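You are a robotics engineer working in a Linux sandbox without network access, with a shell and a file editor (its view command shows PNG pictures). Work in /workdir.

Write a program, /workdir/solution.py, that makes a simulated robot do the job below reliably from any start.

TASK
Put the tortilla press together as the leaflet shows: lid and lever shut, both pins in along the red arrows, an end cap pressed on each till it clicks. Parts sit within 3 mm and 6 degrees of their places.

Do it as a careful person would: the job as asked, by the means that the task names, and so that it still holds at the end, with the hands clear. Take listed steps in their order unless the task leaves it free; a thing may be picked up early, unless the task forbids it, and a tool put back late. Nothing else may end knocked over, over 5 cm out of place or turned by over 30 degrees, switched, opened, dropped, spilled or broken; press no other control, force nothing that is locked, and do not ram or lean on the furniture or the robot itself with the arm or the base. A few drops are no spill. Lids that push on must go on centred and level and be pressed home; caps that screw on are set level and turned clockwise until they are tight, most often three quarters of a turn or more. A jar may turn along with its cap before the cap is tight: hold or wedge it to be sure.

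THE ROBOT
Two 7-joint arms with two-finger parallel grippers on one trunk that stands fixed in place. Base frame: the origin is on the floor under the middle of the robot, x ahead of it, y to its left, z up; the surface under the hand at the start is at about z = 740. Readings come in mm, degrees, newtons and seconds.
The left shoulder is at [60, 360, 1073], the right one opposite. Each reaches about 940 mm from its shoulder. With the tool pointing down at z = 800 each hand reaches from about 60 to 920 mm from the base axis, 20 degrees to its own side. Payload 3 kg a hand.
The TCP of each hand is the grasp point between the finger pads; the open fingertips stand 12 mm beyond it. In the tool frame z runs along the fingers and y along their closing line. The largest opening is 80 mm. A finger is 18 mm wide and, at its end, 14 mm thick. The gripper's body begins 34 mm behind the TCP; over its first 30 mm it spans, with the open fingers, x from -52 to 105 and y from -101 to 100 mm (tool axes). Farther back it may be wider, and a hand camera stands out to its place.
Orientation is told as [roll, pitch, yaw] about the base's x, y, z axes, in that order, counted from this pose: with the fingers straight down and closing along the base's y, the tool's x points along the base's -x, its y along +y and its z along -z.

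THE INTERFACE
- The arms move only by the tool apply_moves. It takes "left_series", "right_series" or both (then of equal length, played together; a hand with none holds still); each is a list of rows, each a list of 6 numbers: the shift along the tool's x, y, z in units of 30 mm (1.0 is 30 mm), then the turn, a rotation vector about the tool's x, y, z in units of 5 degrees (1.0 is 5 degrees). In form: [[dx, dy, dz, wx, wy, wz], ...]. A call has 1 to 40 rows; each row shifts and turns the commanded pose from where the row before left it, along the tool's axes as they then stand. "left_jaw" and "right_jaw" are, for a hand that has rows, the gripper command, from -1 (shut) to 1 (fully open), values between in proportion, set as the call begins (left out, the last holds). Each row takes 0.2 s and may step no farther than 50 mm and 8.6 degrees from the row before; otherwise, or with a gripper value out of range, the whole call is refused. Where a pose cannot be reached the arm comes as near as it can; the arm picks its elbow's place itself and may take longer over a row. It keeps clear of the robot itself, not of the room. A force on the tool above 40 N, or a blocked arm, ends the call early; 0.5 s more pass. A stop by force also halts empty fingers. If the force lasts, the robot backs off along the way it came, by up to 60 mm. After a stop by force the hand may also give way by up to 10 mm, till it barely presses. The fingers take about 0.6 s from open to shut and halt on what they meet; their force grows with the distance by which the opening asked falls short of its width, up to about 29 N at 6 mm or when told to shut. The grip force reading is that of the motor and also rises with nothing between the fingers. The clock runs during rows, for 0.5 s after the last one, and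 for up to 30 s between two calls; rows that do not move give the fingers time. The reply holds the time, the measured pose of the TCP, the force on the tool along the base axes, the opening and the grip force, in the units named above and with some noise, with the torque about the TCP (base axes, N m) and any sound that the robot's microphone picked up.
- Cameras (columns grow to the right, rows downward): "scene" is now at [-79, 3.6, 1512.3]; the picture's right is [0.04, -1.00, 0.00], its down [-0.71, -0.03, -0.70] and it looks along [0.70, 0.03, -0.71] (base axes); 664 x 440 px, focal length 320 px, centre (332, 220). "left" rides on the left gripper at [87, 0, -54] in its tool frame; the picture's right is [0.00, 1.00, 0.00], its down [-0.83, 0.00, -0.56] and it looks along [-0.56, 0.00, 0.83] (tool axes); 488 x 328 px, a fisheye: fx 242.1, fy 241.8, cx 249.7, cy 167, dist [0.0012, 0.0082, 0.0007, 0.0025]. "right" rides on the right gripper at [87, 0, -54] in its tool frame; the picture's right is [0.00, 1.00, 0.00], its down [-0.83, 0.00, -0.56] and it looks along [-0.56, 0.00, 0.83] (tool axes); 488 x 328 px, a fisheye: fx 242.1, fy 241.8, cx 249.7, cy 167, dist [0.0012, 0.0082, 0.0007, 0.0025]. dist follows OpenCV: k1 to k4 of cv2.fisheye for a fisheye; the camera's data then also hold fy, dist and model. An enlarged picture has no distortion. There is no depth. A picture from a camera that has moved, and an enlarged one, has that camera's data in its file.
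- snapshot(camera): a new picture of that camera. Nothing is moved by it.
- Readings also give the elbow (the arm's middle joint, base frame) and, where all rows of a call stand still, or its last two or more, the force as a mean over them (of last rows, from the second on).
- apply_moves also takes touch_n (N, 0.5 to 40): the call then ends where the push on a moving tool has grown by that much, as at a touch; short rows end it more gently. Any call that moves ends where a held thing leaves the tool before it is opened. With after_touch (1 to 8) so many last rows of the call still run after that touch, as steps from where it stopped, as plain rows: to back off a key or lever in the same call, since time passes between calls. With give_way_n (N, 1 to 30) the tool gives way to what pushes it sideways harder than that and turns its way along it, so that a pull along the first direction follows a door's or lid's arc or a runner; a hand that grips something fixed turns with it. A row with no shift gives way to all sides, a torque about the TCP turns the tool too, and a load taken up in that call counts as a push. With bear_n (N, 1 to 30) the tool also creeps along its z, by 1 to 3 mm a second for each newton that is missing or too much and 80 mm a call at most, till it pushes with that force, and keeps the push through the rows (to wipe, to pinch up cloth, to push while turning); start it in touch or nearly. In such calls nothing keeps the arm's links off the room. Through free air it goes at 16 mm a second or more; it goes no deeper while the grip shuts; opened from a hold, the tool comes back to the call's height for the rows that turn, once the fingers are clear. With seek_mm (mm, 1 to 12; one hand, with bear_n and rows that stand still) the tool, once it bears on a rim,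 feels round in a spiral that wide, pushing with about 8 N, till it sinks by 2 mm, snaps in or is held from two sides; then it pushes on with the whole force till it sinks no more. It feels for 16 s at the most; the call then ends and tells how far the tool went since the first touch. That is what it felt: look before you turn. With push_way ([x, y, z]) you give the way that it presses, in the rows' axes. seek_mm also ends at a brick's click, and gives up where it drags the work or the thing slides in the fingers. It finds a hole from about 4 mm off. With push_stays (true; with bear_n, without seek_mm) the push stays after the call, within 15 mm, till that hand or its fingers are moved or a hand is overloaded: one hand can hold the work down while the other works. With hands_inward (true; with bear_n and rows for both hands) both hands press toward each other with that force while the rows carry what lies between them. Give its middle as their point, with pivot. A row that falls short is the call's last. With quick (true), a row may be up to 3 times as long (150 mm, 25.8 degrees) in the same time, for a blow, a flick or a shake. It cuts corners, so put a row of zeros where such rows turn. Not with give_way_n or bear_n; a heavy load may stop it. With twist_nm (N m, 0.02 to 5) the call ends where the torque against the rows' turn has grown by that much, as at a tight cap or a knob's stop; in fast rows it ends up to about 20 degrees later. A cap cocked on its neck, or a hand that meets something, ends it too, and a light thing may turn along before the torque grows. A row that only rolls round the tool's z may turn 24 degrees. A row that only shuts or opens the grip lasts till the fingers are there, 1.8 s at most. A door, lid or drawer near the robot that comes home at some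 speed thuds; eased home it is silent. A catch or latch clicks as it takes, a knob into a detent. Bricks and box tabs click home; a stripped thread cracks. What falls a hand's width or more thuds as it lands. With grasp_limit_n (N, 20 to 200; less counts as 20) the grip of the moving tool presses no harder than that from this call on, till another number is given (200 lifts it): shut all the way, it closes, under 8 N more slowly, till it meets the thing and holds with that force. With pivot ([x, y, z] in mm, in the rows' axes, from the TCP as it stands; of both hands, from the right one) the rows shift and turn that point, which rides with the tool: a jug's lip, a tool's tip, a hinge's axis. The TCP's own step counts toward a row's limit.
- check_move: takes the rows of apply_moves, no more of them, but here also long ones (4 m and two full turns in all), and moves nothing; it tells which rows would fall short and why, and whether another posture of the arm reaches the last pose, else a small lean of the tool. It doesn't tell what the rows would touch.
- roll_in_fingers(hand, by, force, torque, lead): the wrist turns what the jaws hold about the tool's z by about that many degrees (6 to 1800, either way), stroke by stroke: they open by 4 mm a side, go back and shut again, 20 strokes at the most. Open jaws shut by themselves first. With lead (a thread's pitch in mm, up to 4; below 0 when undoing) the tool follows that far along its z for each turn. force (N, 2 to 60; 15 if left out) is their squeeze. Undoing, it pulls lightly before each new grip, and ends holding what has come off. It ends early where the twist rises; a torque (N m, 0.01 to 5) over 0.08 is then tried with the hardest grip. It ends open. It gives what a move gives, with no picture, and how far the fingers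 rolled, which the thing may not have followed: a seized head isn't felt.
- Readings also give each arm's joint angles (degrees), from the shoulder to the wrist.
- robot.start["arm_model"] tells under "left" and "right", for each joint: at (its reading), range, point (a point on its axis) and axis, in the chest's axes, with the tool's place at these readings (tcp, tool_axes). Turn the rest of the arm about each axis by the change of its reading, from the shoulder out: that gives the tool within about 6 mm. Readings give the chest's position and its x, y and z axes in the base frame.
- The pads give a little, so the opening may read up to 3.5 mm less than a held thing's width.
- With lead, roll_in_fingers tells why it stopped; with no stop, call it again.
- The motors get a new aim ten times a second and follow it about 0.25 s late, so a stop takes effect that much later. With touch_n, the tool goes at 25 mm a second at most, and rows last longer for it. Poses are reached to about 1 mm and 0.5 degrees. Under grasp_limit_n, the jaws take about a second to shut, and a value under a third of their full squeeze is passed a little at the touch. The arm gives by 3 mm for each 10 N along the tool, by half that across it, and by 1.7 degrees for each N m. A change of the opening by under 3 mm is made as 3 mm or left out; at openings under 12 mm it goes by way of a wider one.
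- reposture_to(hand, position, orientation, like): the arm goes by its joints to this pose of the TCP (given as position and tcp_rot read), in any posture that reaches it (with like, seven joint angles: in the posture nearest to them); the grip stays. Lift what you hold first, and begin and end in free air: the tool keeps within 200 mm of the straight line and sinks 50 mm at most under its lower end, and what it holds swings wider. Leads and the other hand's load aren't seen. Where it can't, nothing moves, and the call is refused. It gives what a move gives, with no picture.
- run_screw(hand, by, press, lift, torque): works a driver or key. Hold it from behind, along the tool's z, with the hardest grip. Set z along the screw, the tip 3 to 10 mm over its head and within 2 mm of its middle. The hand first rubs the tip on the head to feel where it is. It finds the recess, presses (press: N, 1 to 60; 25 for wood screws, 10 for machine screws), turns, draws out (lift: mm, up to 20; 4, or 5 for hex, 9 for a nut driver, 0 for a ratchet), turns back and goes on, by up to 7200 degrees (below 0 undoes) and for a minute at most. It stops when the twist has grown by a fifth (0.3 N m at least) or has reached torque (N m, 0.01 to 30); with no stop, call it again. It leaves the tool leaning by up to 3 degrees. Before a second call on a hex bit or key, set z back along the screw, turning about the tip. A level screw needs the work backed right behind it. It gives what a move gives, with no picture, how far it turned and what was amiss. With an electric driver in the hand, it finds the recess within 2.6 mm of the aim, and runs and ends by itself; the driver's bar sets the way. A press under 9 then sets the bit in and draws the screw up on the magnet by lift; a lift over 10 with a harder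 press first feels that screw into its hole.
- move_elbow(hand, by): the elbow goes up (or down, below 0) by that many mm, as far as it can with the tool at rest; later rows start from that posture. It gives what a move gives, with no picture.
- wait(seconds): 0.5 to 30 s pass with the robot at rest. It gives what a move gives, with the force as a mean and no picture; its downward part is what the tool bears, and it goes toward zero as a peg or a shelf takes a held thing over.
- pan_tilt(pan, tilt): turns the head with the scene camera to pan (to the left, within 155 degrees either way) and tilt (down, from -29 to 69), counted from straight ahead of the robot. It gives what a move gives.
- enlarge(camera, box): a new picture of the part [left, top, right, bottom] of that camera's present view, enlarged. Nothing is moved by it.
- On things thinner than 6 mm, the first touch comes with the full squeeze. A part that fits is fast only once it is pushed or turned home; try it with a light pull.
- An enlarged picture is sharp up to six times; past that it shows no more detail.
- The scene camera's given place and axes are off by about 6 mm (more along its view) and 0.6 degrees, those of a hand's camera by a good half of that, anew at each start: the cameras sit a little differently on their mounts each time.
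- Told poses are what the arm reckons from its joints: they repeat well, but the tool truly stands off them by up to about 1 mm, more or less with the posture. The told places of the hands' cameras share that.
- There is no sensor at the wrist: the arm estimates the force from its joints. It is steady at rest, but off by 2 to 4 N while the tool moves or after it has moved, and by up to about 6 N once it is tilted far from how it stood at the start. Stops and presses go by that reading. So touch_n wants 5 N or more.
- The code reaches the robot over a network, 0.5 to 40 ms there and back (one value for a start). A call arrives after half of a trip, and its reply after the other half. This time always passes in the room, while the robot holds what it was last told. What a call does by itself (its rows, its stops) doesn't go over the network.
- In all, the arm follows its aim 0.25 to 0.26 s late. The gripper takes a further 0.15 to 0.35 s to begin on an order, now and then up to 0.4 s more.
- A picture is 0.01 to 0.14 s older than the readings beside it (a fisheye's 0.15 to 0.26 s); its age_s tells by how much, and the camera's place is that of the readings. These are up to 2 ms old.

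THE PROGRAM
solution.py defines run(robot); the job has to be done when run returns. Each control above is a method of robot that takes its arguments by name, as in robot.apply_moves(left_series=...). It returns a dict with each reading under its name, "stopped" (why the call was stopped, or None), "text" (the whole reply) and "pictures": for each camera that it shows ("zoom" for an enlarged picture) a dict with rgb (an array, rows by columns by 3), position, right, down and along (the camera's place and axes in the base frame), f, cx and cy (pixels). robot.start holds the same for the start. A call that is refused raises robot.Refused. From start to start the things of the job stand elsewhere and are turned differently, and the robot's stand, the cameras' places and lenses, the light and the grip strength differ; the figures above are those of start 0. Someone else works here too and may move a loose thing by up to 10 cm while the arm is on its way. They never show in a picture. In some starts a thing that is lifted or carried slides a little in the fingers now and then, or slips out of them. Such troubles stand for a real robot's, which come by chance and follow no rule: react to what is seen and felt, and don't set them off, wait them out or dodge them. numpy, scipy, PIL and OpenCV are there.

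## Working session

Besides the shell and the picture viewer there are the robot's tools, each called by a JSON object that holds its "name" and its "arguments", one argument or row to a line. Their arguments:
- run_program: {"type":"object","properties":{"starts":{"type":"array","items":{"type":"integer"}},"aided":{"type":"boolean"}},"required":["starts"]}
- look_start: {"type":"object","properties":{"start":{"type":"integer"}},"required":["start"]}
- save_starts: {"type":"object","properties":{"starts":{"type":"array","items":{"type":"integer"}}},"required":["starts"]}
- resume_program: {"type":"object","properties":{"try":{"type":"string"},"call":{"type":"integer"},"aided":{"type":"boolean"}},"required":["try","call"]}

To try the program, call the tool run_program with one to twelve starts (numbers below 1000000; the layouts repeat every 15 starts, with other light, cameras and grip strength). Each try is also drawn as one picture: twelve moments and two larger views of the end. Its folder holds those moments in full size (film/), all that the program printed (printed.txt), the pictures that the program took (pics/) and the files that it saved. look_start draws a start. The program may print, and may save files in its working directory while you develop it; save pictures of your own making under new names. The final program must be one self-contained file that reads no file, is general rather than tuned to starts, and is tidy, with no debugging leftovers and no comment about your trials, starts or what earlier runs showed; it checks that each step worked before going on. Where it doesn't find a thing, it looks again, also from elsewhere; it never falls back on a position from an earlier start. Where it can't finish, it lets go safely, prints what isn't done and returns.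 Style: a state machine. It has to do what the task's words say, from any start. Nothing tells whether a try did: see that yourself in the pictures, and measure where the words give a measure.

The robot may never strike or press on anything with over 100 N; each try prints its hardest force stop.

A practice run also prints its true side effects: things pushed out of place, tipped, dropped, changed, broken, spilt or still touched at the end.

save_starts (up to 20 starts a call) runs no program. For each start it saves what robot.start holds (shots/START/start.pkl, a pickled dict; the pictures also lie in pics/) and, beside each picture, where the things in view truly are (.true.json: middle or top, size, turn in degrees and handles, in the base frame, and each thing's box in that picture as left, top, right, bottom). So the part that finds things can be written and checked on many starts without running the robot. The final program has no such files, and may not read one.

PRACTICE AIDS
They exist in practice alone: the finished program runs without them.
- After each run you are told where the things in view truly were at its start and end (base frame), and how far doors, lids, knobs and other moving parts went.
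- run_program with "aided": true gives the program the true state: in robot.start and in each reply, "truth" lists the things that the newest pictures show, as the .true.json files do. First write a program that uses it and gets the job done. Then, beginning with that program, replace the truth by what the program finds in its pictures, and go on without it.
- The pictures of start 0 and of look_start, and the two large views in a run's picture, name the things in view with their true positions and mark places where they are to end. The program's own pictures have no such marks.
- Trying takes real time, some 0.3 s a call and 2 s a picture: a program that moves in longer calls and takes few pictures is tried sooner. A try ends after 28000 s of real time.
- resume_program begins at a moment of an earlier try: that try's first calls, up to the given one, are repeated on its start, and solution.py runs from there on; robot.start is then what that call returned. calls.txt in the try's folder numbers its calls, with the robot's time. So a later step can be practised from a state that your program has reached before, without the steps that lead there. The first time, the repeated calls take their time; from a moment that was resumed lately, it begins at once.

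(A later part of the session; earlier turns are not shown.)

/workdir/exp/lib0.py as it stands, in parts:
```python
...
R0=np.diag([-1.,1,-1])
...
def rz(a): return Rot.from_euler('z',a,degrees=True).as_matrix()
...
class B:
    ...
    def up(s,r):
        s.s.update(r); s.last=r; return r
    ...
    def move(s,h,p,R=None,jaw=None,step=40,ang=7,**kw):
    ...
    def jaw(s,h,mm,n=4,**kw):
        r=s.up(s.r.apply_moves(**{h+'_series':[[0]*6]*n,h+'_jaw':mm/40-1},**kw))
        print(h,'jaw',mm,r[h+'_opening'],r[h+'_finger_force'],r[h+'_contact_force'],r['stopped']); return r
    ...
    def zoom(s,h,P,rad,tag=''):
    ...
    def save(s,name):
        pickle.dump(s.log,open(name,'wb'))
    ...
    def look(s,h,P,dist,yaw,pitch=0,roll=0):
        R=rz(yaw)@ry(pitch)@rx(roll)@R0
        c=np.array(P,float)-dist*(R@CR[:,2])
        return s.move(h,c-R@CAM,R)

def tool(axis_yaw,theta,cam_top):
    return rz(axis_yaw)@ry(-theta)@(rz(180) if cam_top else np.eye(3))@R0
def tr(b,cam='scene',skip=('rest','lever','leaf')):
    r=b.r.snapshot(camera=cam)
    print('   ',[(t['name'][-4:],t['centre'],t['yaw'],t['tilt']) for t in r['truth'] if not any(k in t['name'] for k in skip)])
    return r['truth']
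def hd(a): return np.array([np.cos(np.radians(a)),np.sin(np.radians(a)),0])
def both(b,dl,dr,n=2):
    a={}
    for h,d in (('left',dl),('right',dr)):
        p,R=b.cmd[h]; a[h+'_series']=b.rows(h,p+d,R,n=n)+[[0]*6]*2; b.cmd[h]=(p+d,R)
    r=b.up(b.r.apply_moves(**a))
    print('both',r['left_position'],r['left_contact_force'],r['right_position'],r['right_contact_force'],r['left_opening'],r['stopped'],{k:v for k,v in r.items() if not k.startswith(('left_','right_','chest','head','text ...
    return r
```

View /workdir/v/a.png

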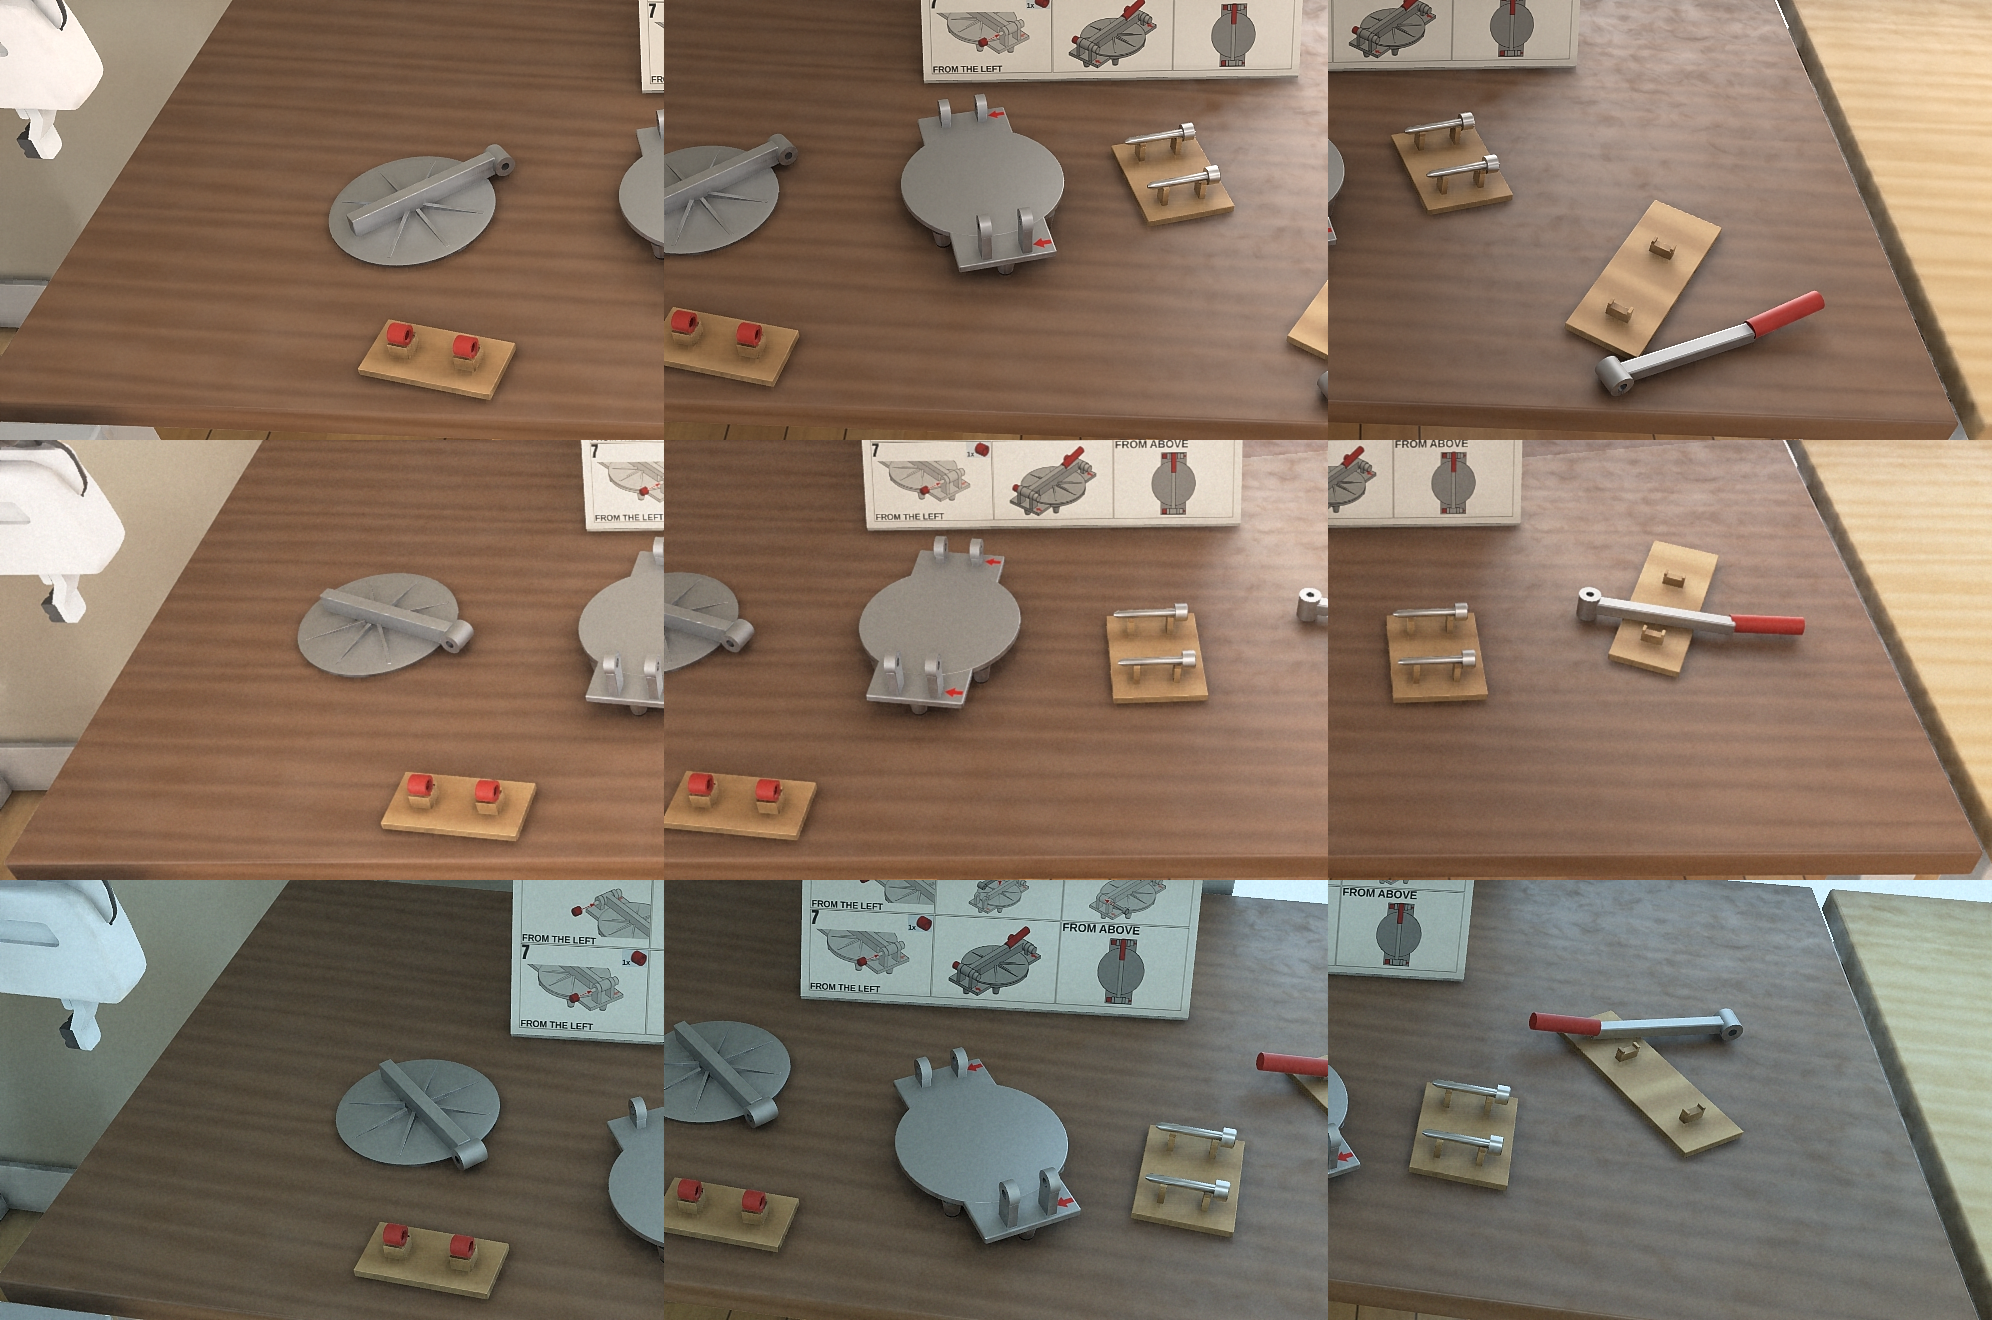

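```bash
cd /workdir && cat exp/e3.py exp/e4.py exp/e5.py exp/e6.py; cat runs/008_start0/printed.txt | cut -c1-260; cat runs/005_start0/calls.txt | head -40
```

```text
def tool(axis_yaw,theta,cam_top):
    # fingers lean toward horizontal direction axis_yaw by theta
    return rz(axis_yaw)@ry(-theta)@(rz(180) if cam_top else np.eye(3))@R0
def tr(b):
    r=b.r.snapshot(camera='scene')
    for t in r['truth']: print('   ',t['name'],t['centre'],t['yaw'],t['tilt'])
    return r['truth']
def run(robot):
    b=B(robot)
    r=robot.check_move(left_series=[[-10,0,5,0,0,0],[-5,0,0,0,0,0]]); print(r)
    r=robot.check_move(left_series=[[0,-14,0,0,0,0]]); print(r)
    r=robot.check_move(left_series=[[0,0,0,0,0,-15],[0,0,0,0,0,-15],[0,0,0,0,0,-15]]); print(r)
    c=np.array([773,83,740.])+rz(-74)@[0,1,0]; yaw=-74
    g=lambda c,yaw:(c+rz(yaw)@[0,-100.4,66],rz(yaw+90)@R0)
    p,R=g(c,yaw)
    b.move('left',p+[0,0,80],R); b.move('left',p,R,step=15); b.jaw('left',0,6)
    c2=np.array([680,70,740.]); 
    p,R=g(c2,-90); b.move('left',p,R,step=8,ang=2)
    print(b.last['text'])
    b.move('left',p+[0,0,10],R,step=2); b.r.wait(seconds=1); print(b.r.wait(seconds=1)['text'])
    b.move('left',p,R,step=2)
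    b.jaw('left',80); b.move('left',p+[0,0,100],R)
    # lid
    L=np.array([762.,366,740]); A=rz(-139.4)
    p=L+A@[0,12,27]; R=rz(-49.4)@R0
    b.move('left',p+[0,0,100],R,jaw=0); tr(b)
    b.move('left',p,R,step=15); b.jaw('left',0,6)
    b.move('left',p+[0,0,80],R,step=15); print(b.up(b.r.wait(seconds=1))['text']); b.zoom('left',p+[0,0,60],100,'lidheld')
    p=c2+rz(-90)@[0,12,55]
    b.move('left',p+[0,0,50],R0); b.up(b.r.wait(seconds=1)); b.zoom('left',p+[0,0,10],120,'lidabove'); b.r.snapshot(camera='left')
    b.move('left',p+[0,0,-1],R0,step=3,touch_n=8); b.jaw('left',40); b.move('left',p+[0,0,100],R0)
    b.move('left',[550,330,900],tool(-90,35,True),jaw=0)
    tr(b)
    b.save('e3.pkl')
def tool(axis_yaw,theta,cam_top):
    return rz(axis_yaw)@ry(-theta)@(rz(180) if cam_top else np.eye(3))@R0
def tr(b):
    r=b.r.snapshot(camera='scene')
    for t in r['truth']:
        if 'rest' not in t['name']: print('   ',t['name'],t['centre'],t['yaw'],t['tilt'])
    return r['truth']
def hd(a): return np.array([np.cos(np.radians(a)),np.sin(np.radians(a)),0])
def extra(b): print('    ',{k:v for k,v in b.last.items() if not k.startswith(('left_','right_','chest','head','text','truth','pictures','left joints','right joints'))})
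def run(robot):
    b=B(robot); print(list(robot.start))
    W=lambda: b.up(robot.wait(seconds=.6))
    d=hd(107); p=np.array([781,-113,770.])-d*(24.5+13)+[0,0,2]; R=tool(107,20,False)
    b.move('right',p+[0,0,60],R,jaw=0); W(); b.zoom('right',p+d*30,70,'pin')
    b.move('right',p,R,step=15); b.jaw('right',0,6)
    b.move('right',p+[0,0,60],R,step=15); W(); b.zoom('right',p+[0,0,60]+d*25,45,'pinheld')
    H=np.array([680.5+98,70.5,783]); R=tool(90,20,False); home=H+[0,-24-13,2]
    b.move('right',home+[0,-70,50],R); b.move('right',home+[0,-66,0],R,step=15); W(); b.zoom('right',H+[0,-30,0],45,'pinhole')
    for y in (-50,-30,-10,0):
        b.move('right',home+[0,y,0],R,step=4,touch_n=12); extra(b)
    d=hd(-101); p=np.array([574,327,769.])-d*6+[0,0,3]; R=tool(-101,35,True)
    b.move('left',p+[0,0,50],R,jaw=0); W(); b.zoom('left',p,30,'cap')
    b.move('left',p,R,step=15); b.jaw('left',0,6)
    b.move('left',p+[0,0,60],R,step=15); W(); b.zoom('left',p+[0,0,60],28,'capheld')
    R=tool(-90,35,True); hc=H+[0,24+14,3]
    rows=b.rows('left',hc+[0,20,50],R,n=2)+b.rows('left',hc+[0,20,0],R,n=1,frm=(hc+[0,20,50],R))+b.rows('left',hc+[0,-30,0],R,n=1,frm=(hc+[0,20,0],R))
    print(robot.check_move(left_series=rows)['text'])
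    b.move('left',hc+[0,20,50],R); b.move('left',hc+[0,20,0],R,step=15); W(); b.zoom('left',H+[0,10,0],50,'caphole')
    for y in (10,6,3,0,-3,-6):
        b.move('left',hc+[0,y,0],R,step=2); extra(b); print('    R',b.s['right_position'],b.s['right_contact_force'])
    W(); b.zoom('left',H+[0,10,0],50,'capon'); tr(b)
    b.save('e4.pkl')
def tool(axis_yaw,theta,cam_top):
    return rz(axis_yaw)@ry(-theta)@(rz(180) if cam_top else np.eye(3))@R0
def tr(b,cam='scene'):
    r=b.r.snapshot(camera=cam)
    for t in r['truth']:
        if 'rest' not in t['name'] and 'cap' not in t['name'] and 'lever' not in t['name']: print('   ',t['name'],t['centre'],t['yaw'],t['tilt'])
    return r['truth']
def hd(a): return np.array([np.cos(np.radians(a)),np.sin(np.radians(a)),0])
def run(robot):
    b=B(robot)
    W=lambda: b.up(robot.wait(seconds=.6))
    d=hd(107); p=np.array([781,-113,770.])-d*(24.5+13)+[0,0,2]; R=tool(107,20,False)
    b.move('right',p+[0,0,60],R,jaw=0)
    b.move('right',p,R,step=15); b.jaw('right',0,6)
    b.move('right',p+[0,0,60],R,step=15)
    H=np.array([680.5+98,70.5,783]); R=tool(90,20,False); home=H+[0,-24-13,2]
    b.move('right',home+[0,-70,50],R); b.move('right',home+[0,-66,0],R,step=15)
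    b.jaw('left',80)
    b.look('left',H+[0,-40,0],290,-25,-30); W(); b.zoom('left',H+[0,-50,0],65,'side'); tr(b,'left')
    for y in (-58,-50,-40):
        b.move('right',home+[0,y,0],R,step=2,touch_n=12); W(); b.zoom('left',H+[0,-40,0],65,'side'); tr(b,'left')
    b.save('e5.pkl')
def run(robot):
    b=B(robot)
    W=lambda: b.up(robot.wait(seconds=.6))
    d=hd(107); p=np.array([781,-113,770.])-d*(24.5+6)+[0,0,3]; R=tool(107,0,False)
    b.move('right',p+[0,0,60],R,jaw=0)
    b.move('right',p,R,step=15); b.jaw('right',0,6)
    b.move('right',p+[0,0,60],R,step=15); W();  b.zoom('right',p+[0,0,60]+d*25,40,'pinheld')
    H=np.array([680.5+98,70.5,783]); R=tool(90,0,False); home=H+[0,-24-6,3]
    b.move('right',home+[0,-70,50],R); b.move('right',home+[0,-68,0],R,step=15); W(); b.zoom('right',H+[0,-50,0],40,'pinhole'); tr(b)
    for y in (-56,-46,-30,-15):
        b.move('right',home+[0,y,0],R,step=3)
    tr(b); b.jaw('right',35); b.move('right',home+[0,-45,10],R)
    R=tool(90,25,False); back=H+[0,-36-13.3,3]
    b.move('right',back+[0,-25,0],R,jaw=-1)
    for y in (-10,-3,0):
        b.move('right',back+[0,y,0],R,step=3)
    tr(b)
    d=hd(-101); p=np.array([574,327,769.])-d*7.5+[0,0,10]; R=tool(-101,35,True)
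    b.move('left',p+[0,0,50],R,jaw=-.2)
    b.move('left',p,R,step=15); b.jaw('left',0,6)
    b.move('left',p+[0,0,60],R,step=15); W(); b.zoom('left',p+[0,0,55],24,'capheld'); tr(b)
    R=tool(-90,35,True); hc=H+[0,24+15.5,10]
    b.move('left',hc+[0,20,50],R); b.move('left',hc+[0,18,0],R,step=15); W(); b.zoom('left',H+[0,15,0],45,'caphole')
    b.move('left',hc+[0,7,0],R,step=2)
    for k in range(9):
        r=both(b,np.array([0,-1.5,0]),np.array([0,1.5 if abs(b.s['left_contact_force'][1])>4 else 0,0]))
        if 'click' in r['text'] or r['stopped']: break
    W(); b.zoom('left',H+[0,10,0],45,'capon'); tr(b)
    b.save('e6.pkl')
right -> [ 789.9 -142.2  833. ] [  0.   0. 107.] err [ 0.3 -0.   1. ] 0.2 F [-0.5, -0.9, -0.6] T [-0.04, -0.16, -0.04] open 40.0 0.0 stop None 
right -> [ 789.9 -142.2  773. ] [  0.   0. 107.] err [0.5 0.3 0.6] 0.2 F [0.6, 0.5, 0.8] T [-0.06, -0.22, -0.17] open 40.0 0.0 stop None 
right jaw 0 16.8 28.8 [0.9, 0.4, 1.0] None
right -> [ 789.9 -142.2  833. ] [  0.   0. 107.] err [-0.3  0.4  1. ] 0.2 F [-0.6, 0.1, -0.7] T [-0.05, -0.28, 0.03] open 16.8 28.9 stop None 
right -> [778.5 -29.5 836. ] [ 0.  0. 90.] err [-0.3  0.4  0.8] 0.2 F [-0.7, 0.2, -0.4] T [0.06, -0.29, 0.09] open 16.8 29.2 stop None 
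right -> [778.5 -27.5 786. ] [ 0.  0. 90.] err [0.  1.  0.4] 0.2 F [0.1, 0.9, 1.5] T [-0.04, -0.34, 0.08] open 16.8 28.8 stop None 
    [('base', [680.0, 71.0, 776.0], -90.0, 0), (' lid', [695.0, 70.0, 781.0], -90.0, 0), (' pin', [778.0, 4.0, 783.0], 0.0, 90), (' pin', [848.0, -91.0, 770.0], 18.0, 90), (' cap', [574.0, 327.0, 769.0], 169.0, 90), (' cap', [563.0, 269.0, 769.0], 169.0, 90)]
right -> [778.5 -15.5 786. ] [ 0.  0. 90.] err [ 0.2 -0.5  0.5] 0.2 F [1.7, -2.0, 0.2] T [0.09, -0.34, -0.08] open 16.8 29.3 stop None 
right -> [778.5  -5.5 786. ] [ 0.  0. 90.] err [-0.3  0.1  0.6] 0.2 F [2.8, -2.7, 0.3] T [0.12, -0.21, -0.02] open 16.8 29.4 stop None 
right -> [778.5  10.5 786. ] [ 0.  0. 90.] err [-0.9 -9.9  0.8] 0.4 F [5.8, -2.9, -0.4] T [0.16, -0.24, -0.16] open 16.8 29.2 stop None {'right hand out of reach, approached as far as the arm can': 'row 4 (row 4: the arm is stretched; short by 4.0 mm and 0.0 d
right -> [778.5  25.5 786. ] [ 0.  0. 90.] err [ -3.1 -19.9   1.2] 0.3 F [6.7, -1.9, -1.0] T [0.02, -0.11, -0.12] open 16.8 29.3 stop None {'right hand out of reach, approached as far as the arm can': 'row 3 (row 3: the arm is stretched; short by 4.0 mm and 0.
    [('base', [678.0, 71.0, 776.0], -90.0, 0), (' lid', [693.0, 70.0, 781.0], -90.0, 0), (' pin', [776.0, 36.0, 783.0], 5.0, 91), (' pin', [848.0, -91.0, 770.0], 18.0, 90), (' cap', [574.0, 327.0, 769.0], 169.0, 90), (' cap', [563.0, 269.0, 769.0], 169.0, 90)]
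right jaw 35 34.8 0.0 [1.6, -0.7, 0.0] None
right -> [778.5  -4.5 796. ] [ 0.  0. 90.] err [-0.8  0.6 -0.3] 0.4 F [0.6, 1.3, -1.1] T [-0.06, -0.18, 0.02] open 34.8 0.1 stop None 
right -> [778.5  -3.8 786. ] [  0. -25.  90.] err [-0.7  0.4  1.7] 0.4 F [-0.6, -0.3, 4.2] T [-0.27, -0.28, -0.06] open 16.2 29.2 stop None 
right -> [778.5  11.2 786. ] [  0. -25.  90.] err [ 1.1 -2.3  2.4] 0.1 F [1.4, -6.9, 4.4] T [0.11, -0.25, -0.04] open 16.2 28.8 stop None 
right -> [778.5  18.2 786. ] [  0. -25.  90.] err [ 1.5 -3.1  3. ] 0.2 F [0.9, -8.5, 4.6] T [0.11, -0.38, -0.04] open 16.2 29.4 stop None 
right -> [778.5  21.2 786. ] [  0. -25.  90.] err [ 1.8 -2.4  3.4] 0.3 F [0.9, -9.1, 5.0] T [0.05, -0.27, 0.01] open 16.2 28.7 stop None 
    [('base', [677.0, 79.0, 776.0], -83.0, 0), (' lid', [694.0, 83.0, 782.0], -84.0, 0), (' pin', [779.0, 61.0, 782.0], -14.0, 85), (' pin', [848.0, -91.0, 770.0], 18.0, 90), (' cap', [574.0, 327.0, 769.0], 169.0, 90), (' cap', [563.0, 269.0, 769.0], 169.0, 90
left -> [575.4 334.4 829. ] [-0. 35. 79.] err [-0.3 -0.3 -0.7] 0.2 F [0.8, -1.1, -0.7] T [0.01, 0.01, -0.25] open 31.8 0.0 stop None 
left -> [575.4 334.4 779. ] [-0. 35. 79.] err [-0.3  0.1 -0.3] 0.3 F [0.8, -0.9, -0.8] T [-0.08, 0.09, -0.32] open 31.8 0.1 stop None 
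left jaw 0 17.0 28.7 [-0.8, -1.0, -0.4] None
left -> [575.4 334.4 839. ] [-0. 35. 79.] err [-0.3 -0.6 -0.3] 0.3 F [-0.2, -2.5, -0.8] T [0.01, -0.06, -0.19] open 17.0 29.4 stop None 
    [('base', [677.0, 80.0, 776.0], -83.0, 0), (' lid', [694.0, 84.0, 782.0], -84.0, 0), (' pin', [779.0, 62.0, 782.0], -13.0, 85), (' pin', [848.0, -91.0, 770.0], 18.0, 90), (' cap', [574.0, 328.0, 829.0], 170.0, 90), (' cap', [562.0, 269.0, 769.0], 170.0, 90
left -> [778.5 130.  843. ] [ 0. 35. 90.] err [-0.1 -0.9  0.1] 0.3 F [0.1, 0.5, 0.6] T [-0.11, 0.08, -0.35] open 17.0 28.8 stop None 
left -> [778.5 128.  793. ] [ 0. 35. 90.] err [3.5 3.  9.1] 0.6 F [2.3, 3.7, 13.8] T [-0.36, 0.12, -0.3] open 17.2 29.3 stop None 
left -> [778.5 117.  793. ] [ 0. 35. 90.] err [ 5.  12.8  7.1] 0.7 F [1.2, 18.0, 12.7] T [-0.01, 0.15, -0.33] open 17.0 28.8 stop None 
both [784.2, 128.4, 800.6] [1.9, 19.2, 13.0] [780.1, 19.0, 789.2] [2.4, -9.0, 3.4] 17.0 None {}
both [784.6, 127.7, 801.3] [3.9, 19.3, 13.0] [780.5, 19.5, 789.1] [1.2, -10.8, 3.5] 17.0 None {}
both [785.0, 127.0, 801.7] [4.3, 20.5, 13.8] [780.6, 20.3, 789.2] [1.7, -12.3, 3.1] 17.0 None {}
both [785.4, 124.1, 801.9] [6.0, 18.1, 12.5] [780.7, 21.9, 790.0] [-0.1, -12.9, 5.8] 17.2 None {}
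both [785.8, 123.5, 802.2] [5.4, 19.5, 12.8] [780.4, 22.6, 790.2] [0.0, -14.3, 4.8] 17.0 None {}
both [785.9, 123.0, 802.3] [4.2, 20.9, 14.3] [780.4, 27.4, 791.4] [1.2, -9.1, 5.4] 17.0 None {}
both [786.1, 122.4, 802.4] [4.3, 22.5, 14.3] [780.7, 27.8, 791.2] [1.4, -11.4, 6.0] 17.0 None {}
both [786.1, 121.8, 802.6] [5.1, 22.8, 14.2] [781.2, 29.0, 791.2] [2.2, -11.2, 6.2] 17.0 None {}
both [785.6, 117.0, 802.5] [8.2, 17.6, 13.8] [779.5, 35.3, 791.5] [-0.3, -2.6, 7.1] 17.0 None {}
    [('base', [677.0, 79.0, 778.0], -86.0, 2), (' lid', [693.0, 83.0, 782.0], -88.0, 2), (' pin', [777.0, 77.0, 782.0], -1.0, 88), (' pin', [848.0, -91.0, 770.0], 18.0, 90), (' cap', [786.0, 113.0, 797.0], 86.0, 127), (' cap', [562.0, 269.0, 769.0], 170.0, 90)
1 0.0 s check_move
2 0.0 s check_move
3 0.0 s check_move
4 2.1 s apply_moves
5 3.9 s apply_moves
6 6.0 s apply_moves
7 9.1 s apply_moves
8 10.8 s apply_moves
9 12.3 s wait
10 13.8 s wait
11 15.3 s apply_moves
12 17.2 s apply_moves
13 18.3 s apply_moves
14 20.6 s apply_moves
15 20.6 s snapshot
16 22.6 s apply_moves
17 24.7 s apply_moves
18 26.4 s apply_moves
19 27.9 s wait
20 27.9 s enlarge
21 30.3 s apply_moves
22 31.8 s wait
23 31.8 s enlarge
24 31.8 s snapshot
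25 36.0 s apply_moves
26 37.8 s apply_moves
27 39.0 s apply_moves
28 42.3 s apply_moves
29 42.3 s snapshot
```

```bash
cd /workdir && cat > exp/e8.py <<'EOF'
def run(robot):
    b=B(robot)
    W=lambda: b.up(robot.wait(seconds=.6))
    c=np.array([773,83,740.])+rz(-74)@[0,1,0]; yaw=-74
    g=lambda c,yaw:(c+rz(yaw)@[0,-100.4,66],rz(yaw+90)@R0)
    p,R=g(c,yaw)
    b.move('left',p+[0,0,80],R); b.move('left',p,R,step=15); b.jaw('left',0,6)
    c2=np.array([640,70,740.]); 
    p,R=g(c2,-90); b.move('left',p,R,step=8,ang=2)
    b.jaw('left',80); b.move('left',p+[0,0,100],R)
    L=np.array([762.,366,740]); A=rz(-139.4)
    p=L+A@[0,12,27]; R=rz(-49.4)@R0
    b.move('left',p+[0,0,100],R,jaw=0); T=tr(b)
    b.move('left',p,R,step=15); b.jaw('left',0,6)
    b.move('left',p+[0,0,80],R,step=15)
    t=[t for t in T if t['name']=='press base'][0]; c2=np.array([*t['centre'][:2],740.])+rz(t['yaw'])@[0,1,0]
    p=c2+rz(t['yaw'])@[0,12,55]; R=rz(t['yaw']+90)@R0
    b.move('left',p+[0,0,50],R)
    b.move('left',p+[0,0,-1],R,step=3,touch_n=8); b.jaw('left',40); b.move('left',p+[0,0,100],R)
    H=c2+rz(t['yaw'])@[0,98,43]
    b.jaw('left',80)
    b.look('left',H+[0,-30,0],270,-25,-30); tr(b)
    d=hd(107); p=np.array([781,-113,770.])-d*(24.5+6)+[0,0,3]; R=tool(107,0,False)
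    b.move('right',p+[0,0,60],R,jaw=0)
    b.move('right',p,R,step=15); b.jaw('right',0,6)
    b.move('right',p+[0,0,60],R,step=15)
    R=tool(90,0,False); home=H+[0,-24-6,3]
    b.move('right',home+[0,-70,50],R); b.move('right',home+[0,-68,0],R,step=15); W(); b.zoom('right',H+[0,-50,0],40,'pinhole'); b.zoom('left',H+[0,-40,0],65,'side'); tr(b)
    for y in (-56,-46,-30,-15,-8):
        b.move('right',home+[0,y,0],R,step=3)
    W(); b.zoom('left',H+[0,-20,0],55,'side'); tr(b)
    b.jaw('right',30); b.move('right',home+[0,-40,10],R); W();  b.zoom('left',H+[0,-20,0],55,'side'); tr(b)
    print(H)
    b.save('e8.pkl')
EOF
cat exp/lib0.py exp/e8.py > solution.py
```

```text
(no output)
```

{"name": "run_program", "arguments": {
  "starts": [0],
  "aided": true
}}

```text
start 0: the program ran to its end; ended at 60 s after 41 calls; force stops 0; side effects: none; picture: runs/011_start0/film.png
truly, at the start (base frame, mm): press base middle [773.0, 83.0, 776.0], turned -74.0 degrees; press lid middle [771.0, 356.0, 753.0], turned -139.0 degrees; press lever middle [582.0, -324.0, 756.0], turned -156.0 degrees; hinge pin middle [781.0, -113.0, 770.0], turned 17.0 degrees; hinge pin middle [847.0, -92.0, 770.0], turned 17.0 degrees; end cap middle [574.0, 327.0, 769.0], turned 169.0 degrees; end cap middle [563.0, 269.0, 769.0], turned 169.0 degrees; cap rest middle [569.0, 298.0, 751.0], turned -101.0 degrees; lever rest middle [667.0, -282.0, 751.0], turned -123.0 degrees; pin rest middle [814.0, -105.0, 755.0], turned -73.0 degrees
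truly, at the end (base frame, mm): press base middle [640.0, 70.0, 776.0], turned -90.0 degrees; press lid middle [655.0, 70.0, 781.0], turned -90.0 degrees; press lever middle [582.0, -324.0, 756.0], turned -156.0 degrees; hinge pin middle [739.0, 63.0, 783.0], turned -2.0 degrees; hinge pin middle [847.0, -92.0, 770.0], turned 17.0 degrees; end cap middle [574.0, 327.0, 769.0], turned 169.0 degrees; end cap middle [563.0, 269.0, 769.0], turned 169.0 degrees; pin rest middle [814.0, -105.0, 755.0], turned -72.0 degrees; cap rest middle [569.0, 298.0, 751.0], turned -101.0 degrees; lever rest middle [667.0, -282.0, 751.0], turned -123.0 degrees; leaflet middle [1076.0, -39.0, 873.0], turned -86.0 degrees
0), (' pin', [847.0, -92.0, 770.0], 17.0, 90), (' cap', [574.0, 327.0, 769.0], 169.0, 90), (' cap', [563.0, 269.0, 769.0], 169.0, 90)]
right -> [ 789.9 -142.2  833. ] [  0.   0. 107.] err [-0.3  0.6  1.2] 0.3 F [-0.7, 0.2, 0.1] T [0.09, -0.25, 0.05] open 40.0 0.1 stop None 
right -> [ 789.9 -142.2  773. ] [  0.   0. 107.] err [ 0.1 -0.2  1.6] 0.3 F [0.9, -0.4, 0.8] T [-0.1, -0.12, 0.03] open 40.0 0.1 stop None 
right jaw 0 16.8 29.3 [0.8, 0.0, 0.7] None
right -> [ 789.9 -142.2  833. ] [  0.   0. 107.] err [0.3 0.2 0.5] 0.2 F [0.0, -0.5, -0.6] T [0.02, -0.18, -0.06] open 16.8 28.7 stop None 
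right -> [739. -30. 836.] [ 0.  0. 90.] err [ 0.2 -0.7  1.1] 0.1 F [0.9, 0.1, -0.9] T [-0.13, -0.14, -0.14] open 16.8 28.9 stop None 
right -> [739. -28. 786.] [ 0.  0. 90.] err [-0.2  0.4  1.3] 0.2 F [-0.2, 0.1, 0.6] T [-0.11, -0.17, 0.13] open 16.8 29.0 stop None 
    [('base', [640.0, 70.0, 776.0], -90.0, 0), (' lid', [654.0, 70.0, 781.0], -90.0, 0), (' pin', [738.0, 3.0, 783.0], 3.0, 90), (' pin', [847.0, -92.0, 770.0], 17.0, 90), (' cap', [574.0, 327.0, 769.0], 169.0, 90), (' cap', [563.0, 269.0, 769.0], 169.0, 90)]
right -> [739. -16. 786.] [ 0.  0. 90.] err [ 0.4 -0.1  0.9] 0.1 F [2.4, -1.4, 1.1] T [0.06, -0.08, -0.05] open 16.8 29.3 stop None 
right -> [739.  -6. 786.] [ 0.  0. 90.] err [0.  0.6 1.1] 0.1 F [1.0, -3.3, -0.9] T [0.21, -0.13, 0.03] open 16.8 28.9 stop None 
right -> [739.  10. 786.] [ 0.  0. 90.] err [-0.1  0.9  1. ] 0.1 F [1.5, -1.2, 0.6] T [0.08, -0.19, 0.0] open 16.8 29.3 stop None 
right -> [739.  25. 786.] [ 0.  0. 90.] err [-0.2  0.4  1. ] 0.0 F [2.1, -1.2, -0.7] T [0.11, -0.2, -0.04] open 16.8 28.5 stop None 
right -> [739.  32. 786.] [ 0.  0. 90.] err [ 0.  -0.2  0.8] 0.1 F [1.1, -0.5, 0.3] T [-0.01, -0.23, 0.02] open 16.8 29.0 stop None 
    [('base', [640.0, 70.0, 776.0], -90.0, 0), (' lid', [655.0, 70.0, 781.0], -90.0, 0), (' pin', [739.0, 63.0, 783.0], 1.0, 90), (' pin', [847.0, -92.0, 770.0], 17.0, 90), (' cap', [574.0, 327.0, 769.0], 169.0, 90), (' cap', [563.0, 269.0, 769.0], 169.0, 90)]
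right jaw 30 29.8 0.1 [0.9, -0.2, 0.2] None
right -> [739.   0. 796.] [ 0.  0. 90.] err [ 0.3 -1.   0.9] 0.1 F [1.1, 0.9, 0.7] T [-0.24, -0.07, 0.14] open 29.8 0.1 stop None 
    [('base', [640.0, 70.0, 776.0], -90.0, 0), (' lid', [655.0, 70.0, 781.0], -90.0, 0), (' pin', [739.0, 63.0, 783.0], -2.0, 89), (' pin', [847.0, -92.0, 770.0], 17.0, 90), (' cap', [574.0, 327.0, 769.0], 169.0, 90), (' cap', [563.0, 269.0, 769.0], 169.0, 90)]
[739.  70. 783.]
```

```bash
cd /workdir && python3 -c "
import pickle,cv2,numpy as np
L=pickle.load(open('runs/011_start0/e8.pkl','rb'))
ims=[cv2.resize(l['rgb'],(732,732),interpolation=cv2.INTER_CUBIC) for l in L]
cv2.imwrite('v/a.png',np.vstack([np.hstack(ims[:2]),np.hstack(ims[2:4])])[...,::-1])
"; tail -5 runs/011_start0/calls.txt
```

```text
37 57.6 s apply_moves
38 58.4 s apply_moves
39 59.5 s wait
40 59.5 s enlarge
41 59.5 s snapshot
```

View /workdir/v/a.png

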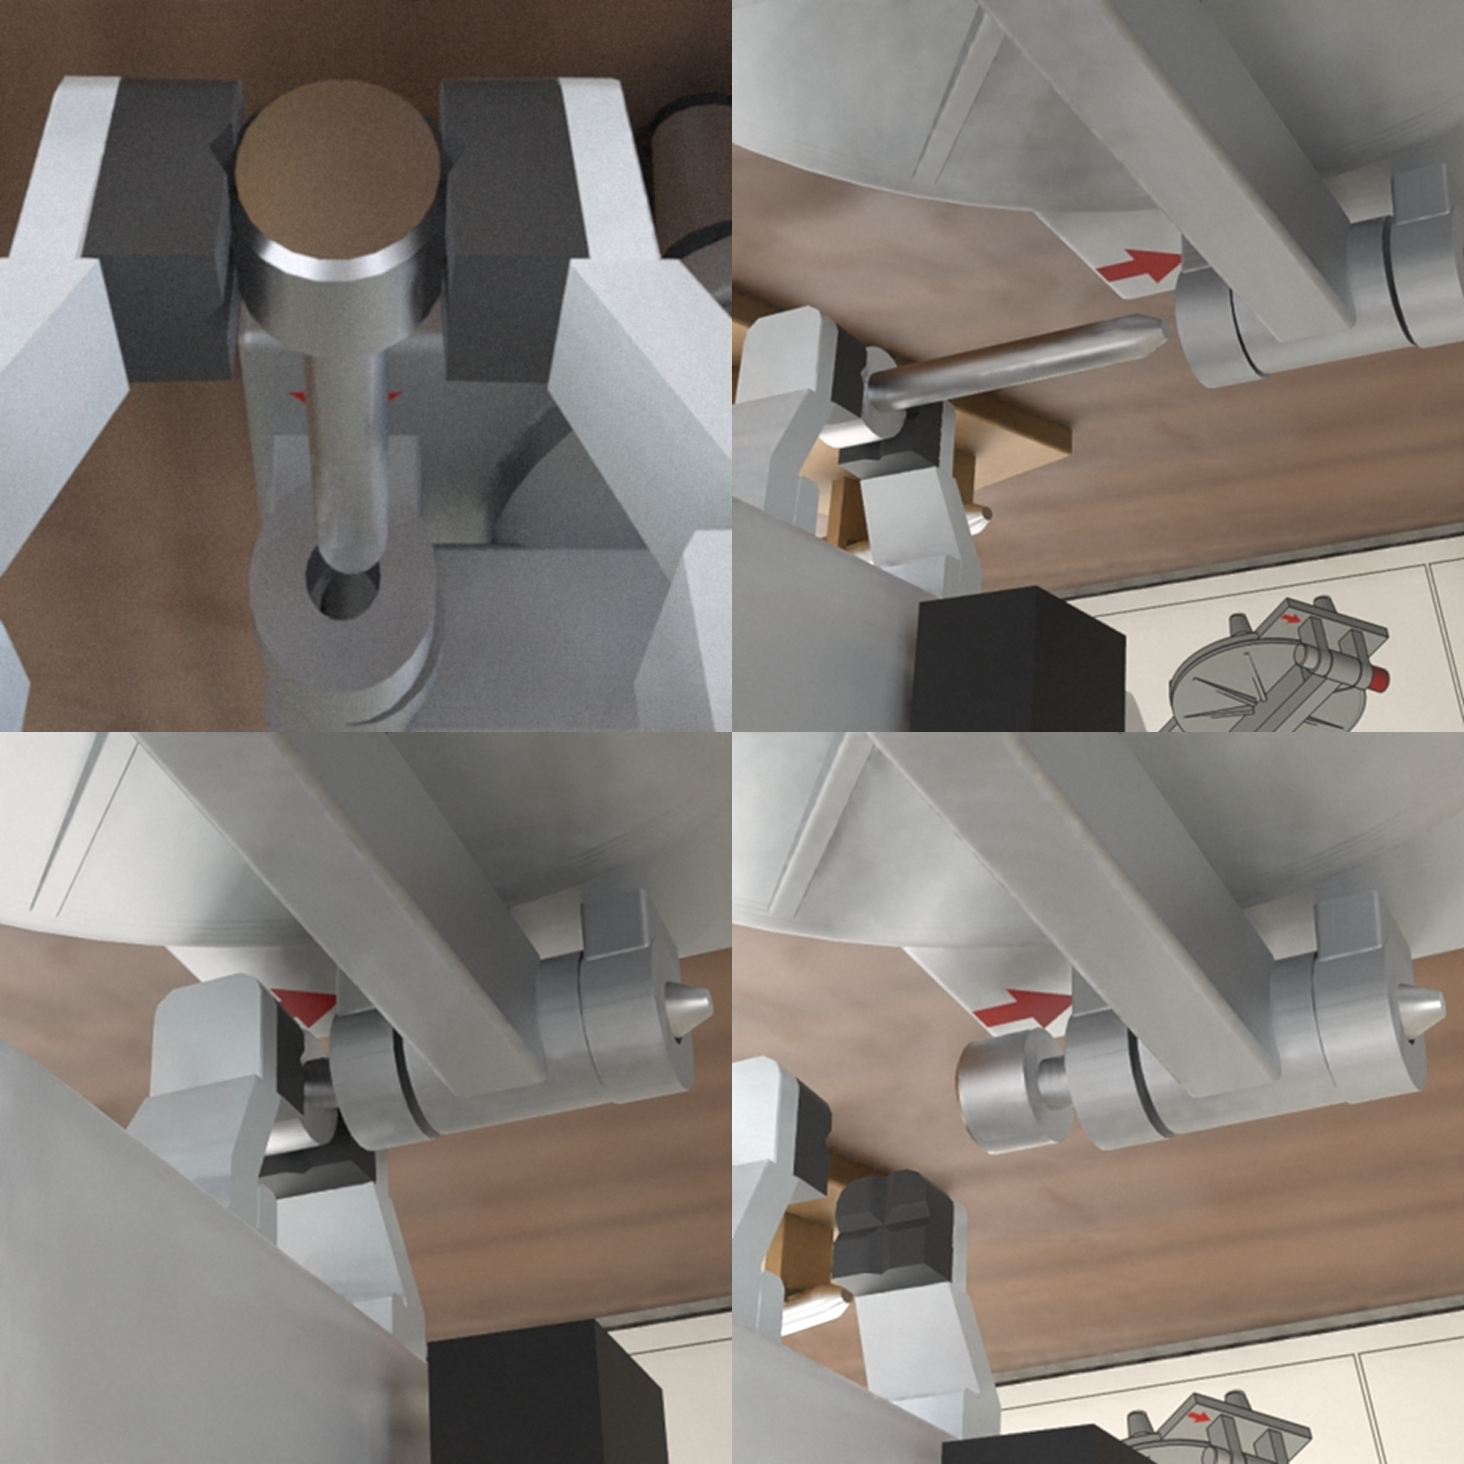

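```bash
cd /workdir && cat > exp/e9.py <<'EOF'
def run(robot):
    b=B(robot)
    W=lambda: b.up(robot.wait(seconds=.6))
    H=np.array([739,70,783.])
    R=tool(90,25,False); back=H+[0,-36-13.3,2]
    b.move('right',back+[0,-25,0],R); b.jaw('right',0)
    for y in (-10,-3,0):
        b.move('right',back+[0,y,0],R,step=3)
    W(); b.zoom('left',H+[0,-20,0],55,'side'); tr(b)
    d=hd(-101); p=np.array([574,327,769.])-d*7.5+[0,0,10]; R=tool(-101,35,True)
    b.move('left',p+[0,0,120],R,jaw=-.2)
    b.move('left',p,R,step=15); b.jaw('left',0,6)
    b.move('left',p+[0,0,60],R,step=15); W(); b.zoom('left',p+[0,0,55],24,'capheld'); tr(b)
    R=tool(-90,35,True); hc=H+[0,24+15.5,10]
    b.move('left',hc+[0,20,50],R); b.move('left',hc+[0,18,0],R,step=15); W(); b.zoom('left',H+[0,30,0],35,'caphole'); b.zoom('right',H+[0,0,0],60,'back')
    b.move('left',hc+[0,7,0],R,step=2)
    for k in range(12):
        r=both(b,np.array([0,-1.5,0]),np.array([0,1.5 if abs(b.s['left_contact_force'][1])>4 else 0,0]))
        if 'click' in r['text'] or r['stopped']: break
    print(r['text'])
    W(); b.zoom('left',H+[0,20,0],35,'capon'); tr(b)
    b.jaw('left',32); b.move('left',b.cmd['left'][0]+[0,20,40]);b.move('right',b.cmd['right'][0]+[0,-20,40]); W(); b.zoom('left',H+[0,10,0],45,'capon'); tr(b)
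    b.save('e9.pkl')
EOF
cat exp/lib0.py exp/e9.py > solution.py
```

```text
(no output)
```

{"name": "resume_program", "arguments": {
  "try": "011_start0",
  "call": 41,
  "aided": true
}}

```text
start 0: the program ran to its end; ended at 107 s after 42 calls; force stops 0; side effects: none; picture: runs/012_start0/film.png
truly, at the start (base frame, mm): press base middle [773.0, 83.0, 776.0], turned -74.0 degrees; press lid middle [771.0, 356.0, 753.0], turned -139.0 degrees; press lever middle [582.0, -324.0, 756.0], turned -156.0 degrees; hinge pin middle [781.0, -113.0, 770.0], turned 17.0 degrees; hinge pin middle [847.0, -92.0, 770.0], turned 17.0 degrees; end cap middle [574.0, 327.0, 769.0], turned 169.0 degrees; end cap middle [563.0, 269.0, 769.0], turned 169.0 degrees; cap rest middle [569.0, 298.0, 751.0], turned -101.0 degrees; lever rest middle [667.0, -282.0, 751.0], turned -123.0 degrees; pin rest middle [814.0, -105.0, 755.0], turned -73.0 degrees
truly, at the end (base frame, mm): press base middle [642.0, 74.0, 776.0], turned -87.0 degrees; press lid middle [658.0, 73.0, 781.0], turned -87.0 degrees; press lever middle [582.0, -324.0, 756.0], turned -156.0 degrees; hinge pin middle [741.0, 79.0, 782.0], turned 3.0 degrees; hinge pin middle [847.0, -92.0, 770.0], turned 17.0 degrees; end cap middle [740.0, 112.0, 782.0], turned 1.0 degrees; end cap middle [563.0, 269.0, 769.0], turned 169.0 degrees; pin rest middle [814.0, -105.0, 755.0], turned -72.0 degrees; cap rest middle [569.0, 298.0, 751.0], turned -101.0 degrees; lever rest middle [667.0, -282.0, 751.0], turned -123.0 degrees; leaflet middle [1076.0, -39.0, 873.0], turned -86.0 degrees
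, -0.5] 17.0 None {}
both [739.4, 110.1, 792.0] [-2.5, 6.3, -3.7] [739.7, 20.1, 785.0] [0.3, -5.0, -0.3] 17.0 None {}
both [739.2, 110.0, 791.9] [-0.9, 7.9, -3.9] [740.1, 20.0, 785.2] [-0.3, -6.7, 0.3] 17.0 None {}
both [739.5, 110.0, 791.8] [-2.1, 11.4, -3.4] [740.1, 20.1, 785.2] [-0.2, -10.6, 0.3] 17.0 None {}
both [739.5, 110.1, 791.8] [-3.3, 13.7, -3.3] [740.3, 20.3, 785.2] [-1.2, -12.7, 0.3] 17.0 None {}
both [740.7, 110.3, 792.1] [-1.5, 16.3, -4.9] [741.8, 20.5, 785.1] [-1.1, -15.9, 0.3] 17.0 None {}
both [740.8, 109.9, 791.8] [-2.8, 16.7, -4.9] [741.9, 21.0, 785.1] [-1.2, -17.3, 0.3] 17.0 None {'heard': 'snap'}
both [741.4, 110.0, 791.6] [-1.2, 19.2, -4.2] [742.3, 21.4, 785.2] [-2.2, -19.1, 0.4] 17.0 None {}
clock: 101.1
left_position: [741.4, 110.0, 791.6]
left_tcp_rot: [-0.2, 34.5, 90.4]
left_contact_force: [-1.2, 19.2, -4.2]
left_mean force: [-1.26, 19.27, -4.17]
left_wrist_torque: [-0.02, 0.13, -0.33]
left_opening: 17.0
left_finger_force: 29.1
left_joint angles: [3.1, 52.3, 15.1, 87.2, 35.8, 39.2, 74.5]
left_elbow: [357.1, 322.0, 1202.9]
right_position: [742.3, 21.4, 785.2]
right_tcp_rot: [-0.1, -24.5, 89.8]
right_contact_force: [-2.2, -19.1, 0.4]
right_mean force: [-2.33, -19.13, 0.58]
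right_wrist_torque: [-0.31, -0.22, -0.03]
right_opening: 0.0
right_finger_force: 23.2
right_joint angles: [-9.8, 79.7, 57.5, 68.9, -45.8, 47.0, -51.0]
right_elbow: [386.0, -346.0, 1085.9]
left joints allow a turn about the tool's z of: [330.0, -50.0]
right joints allow a turn about the tool's z of: [200.0, -160.0]
chest position: [-0.0, 0.0, 1072.9]
chest axes: [[1.0, 0.0, 0.0], [0.0, 1.0, 0.0], [0.0, 0.0, 1.0]]
head pan, tilt: [2.5, 45.4]
    [('base', [642.0, 71.0, 776.0], -90.0, 0), (' lid', [658.0, 71.0, 781.0], -90.0, 0), (' pin', [742.0, 71.0, 783.0], -5.0, 89), (' pin', [847.0, -92.0, 770.0], 17.0, 90), (' cap', [741.0, 104.0, 784.0], -173.0, 89), (' cap', [563.0, 269.0, 769.0], 169.0, 90)]
left jaw 32 32.0 0.1 [0.9, 0.0, 1.3] None
left -> [739.  118.5 833. ] [ 0. 35. 90.] err [-0.1 -0.2 -0.5] 0.1 F [0.2, -0.1, -0.6] T [-0.16, -0.08, -0.33] open 32.0 0.0 stop None 
right -> [739.   11.2 825. ] [  0. -25.  90.] err [ 0.  -0.4  0.8] 0.1 F [0.9, 1.4, -0.4] T [-0.16, -0.12, -0.13] open 0.0 23.1 stop None 
    [('base', [642.0, 74.0, 776.0], -87.0, 0), (' lid', [658.0, 73.0, 781.0], -87.0, 0), (' pin', [741.0, 79.0, 782.0], 3.0, 90), (' pin', [847.0, -92.0, 770.0], 17.0, 90), (' cap', [740.0, 112.0, 782.0], 1.0, 90), (' cap', [563.0, 269.0, 769.0], 169.0, 90)]
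```

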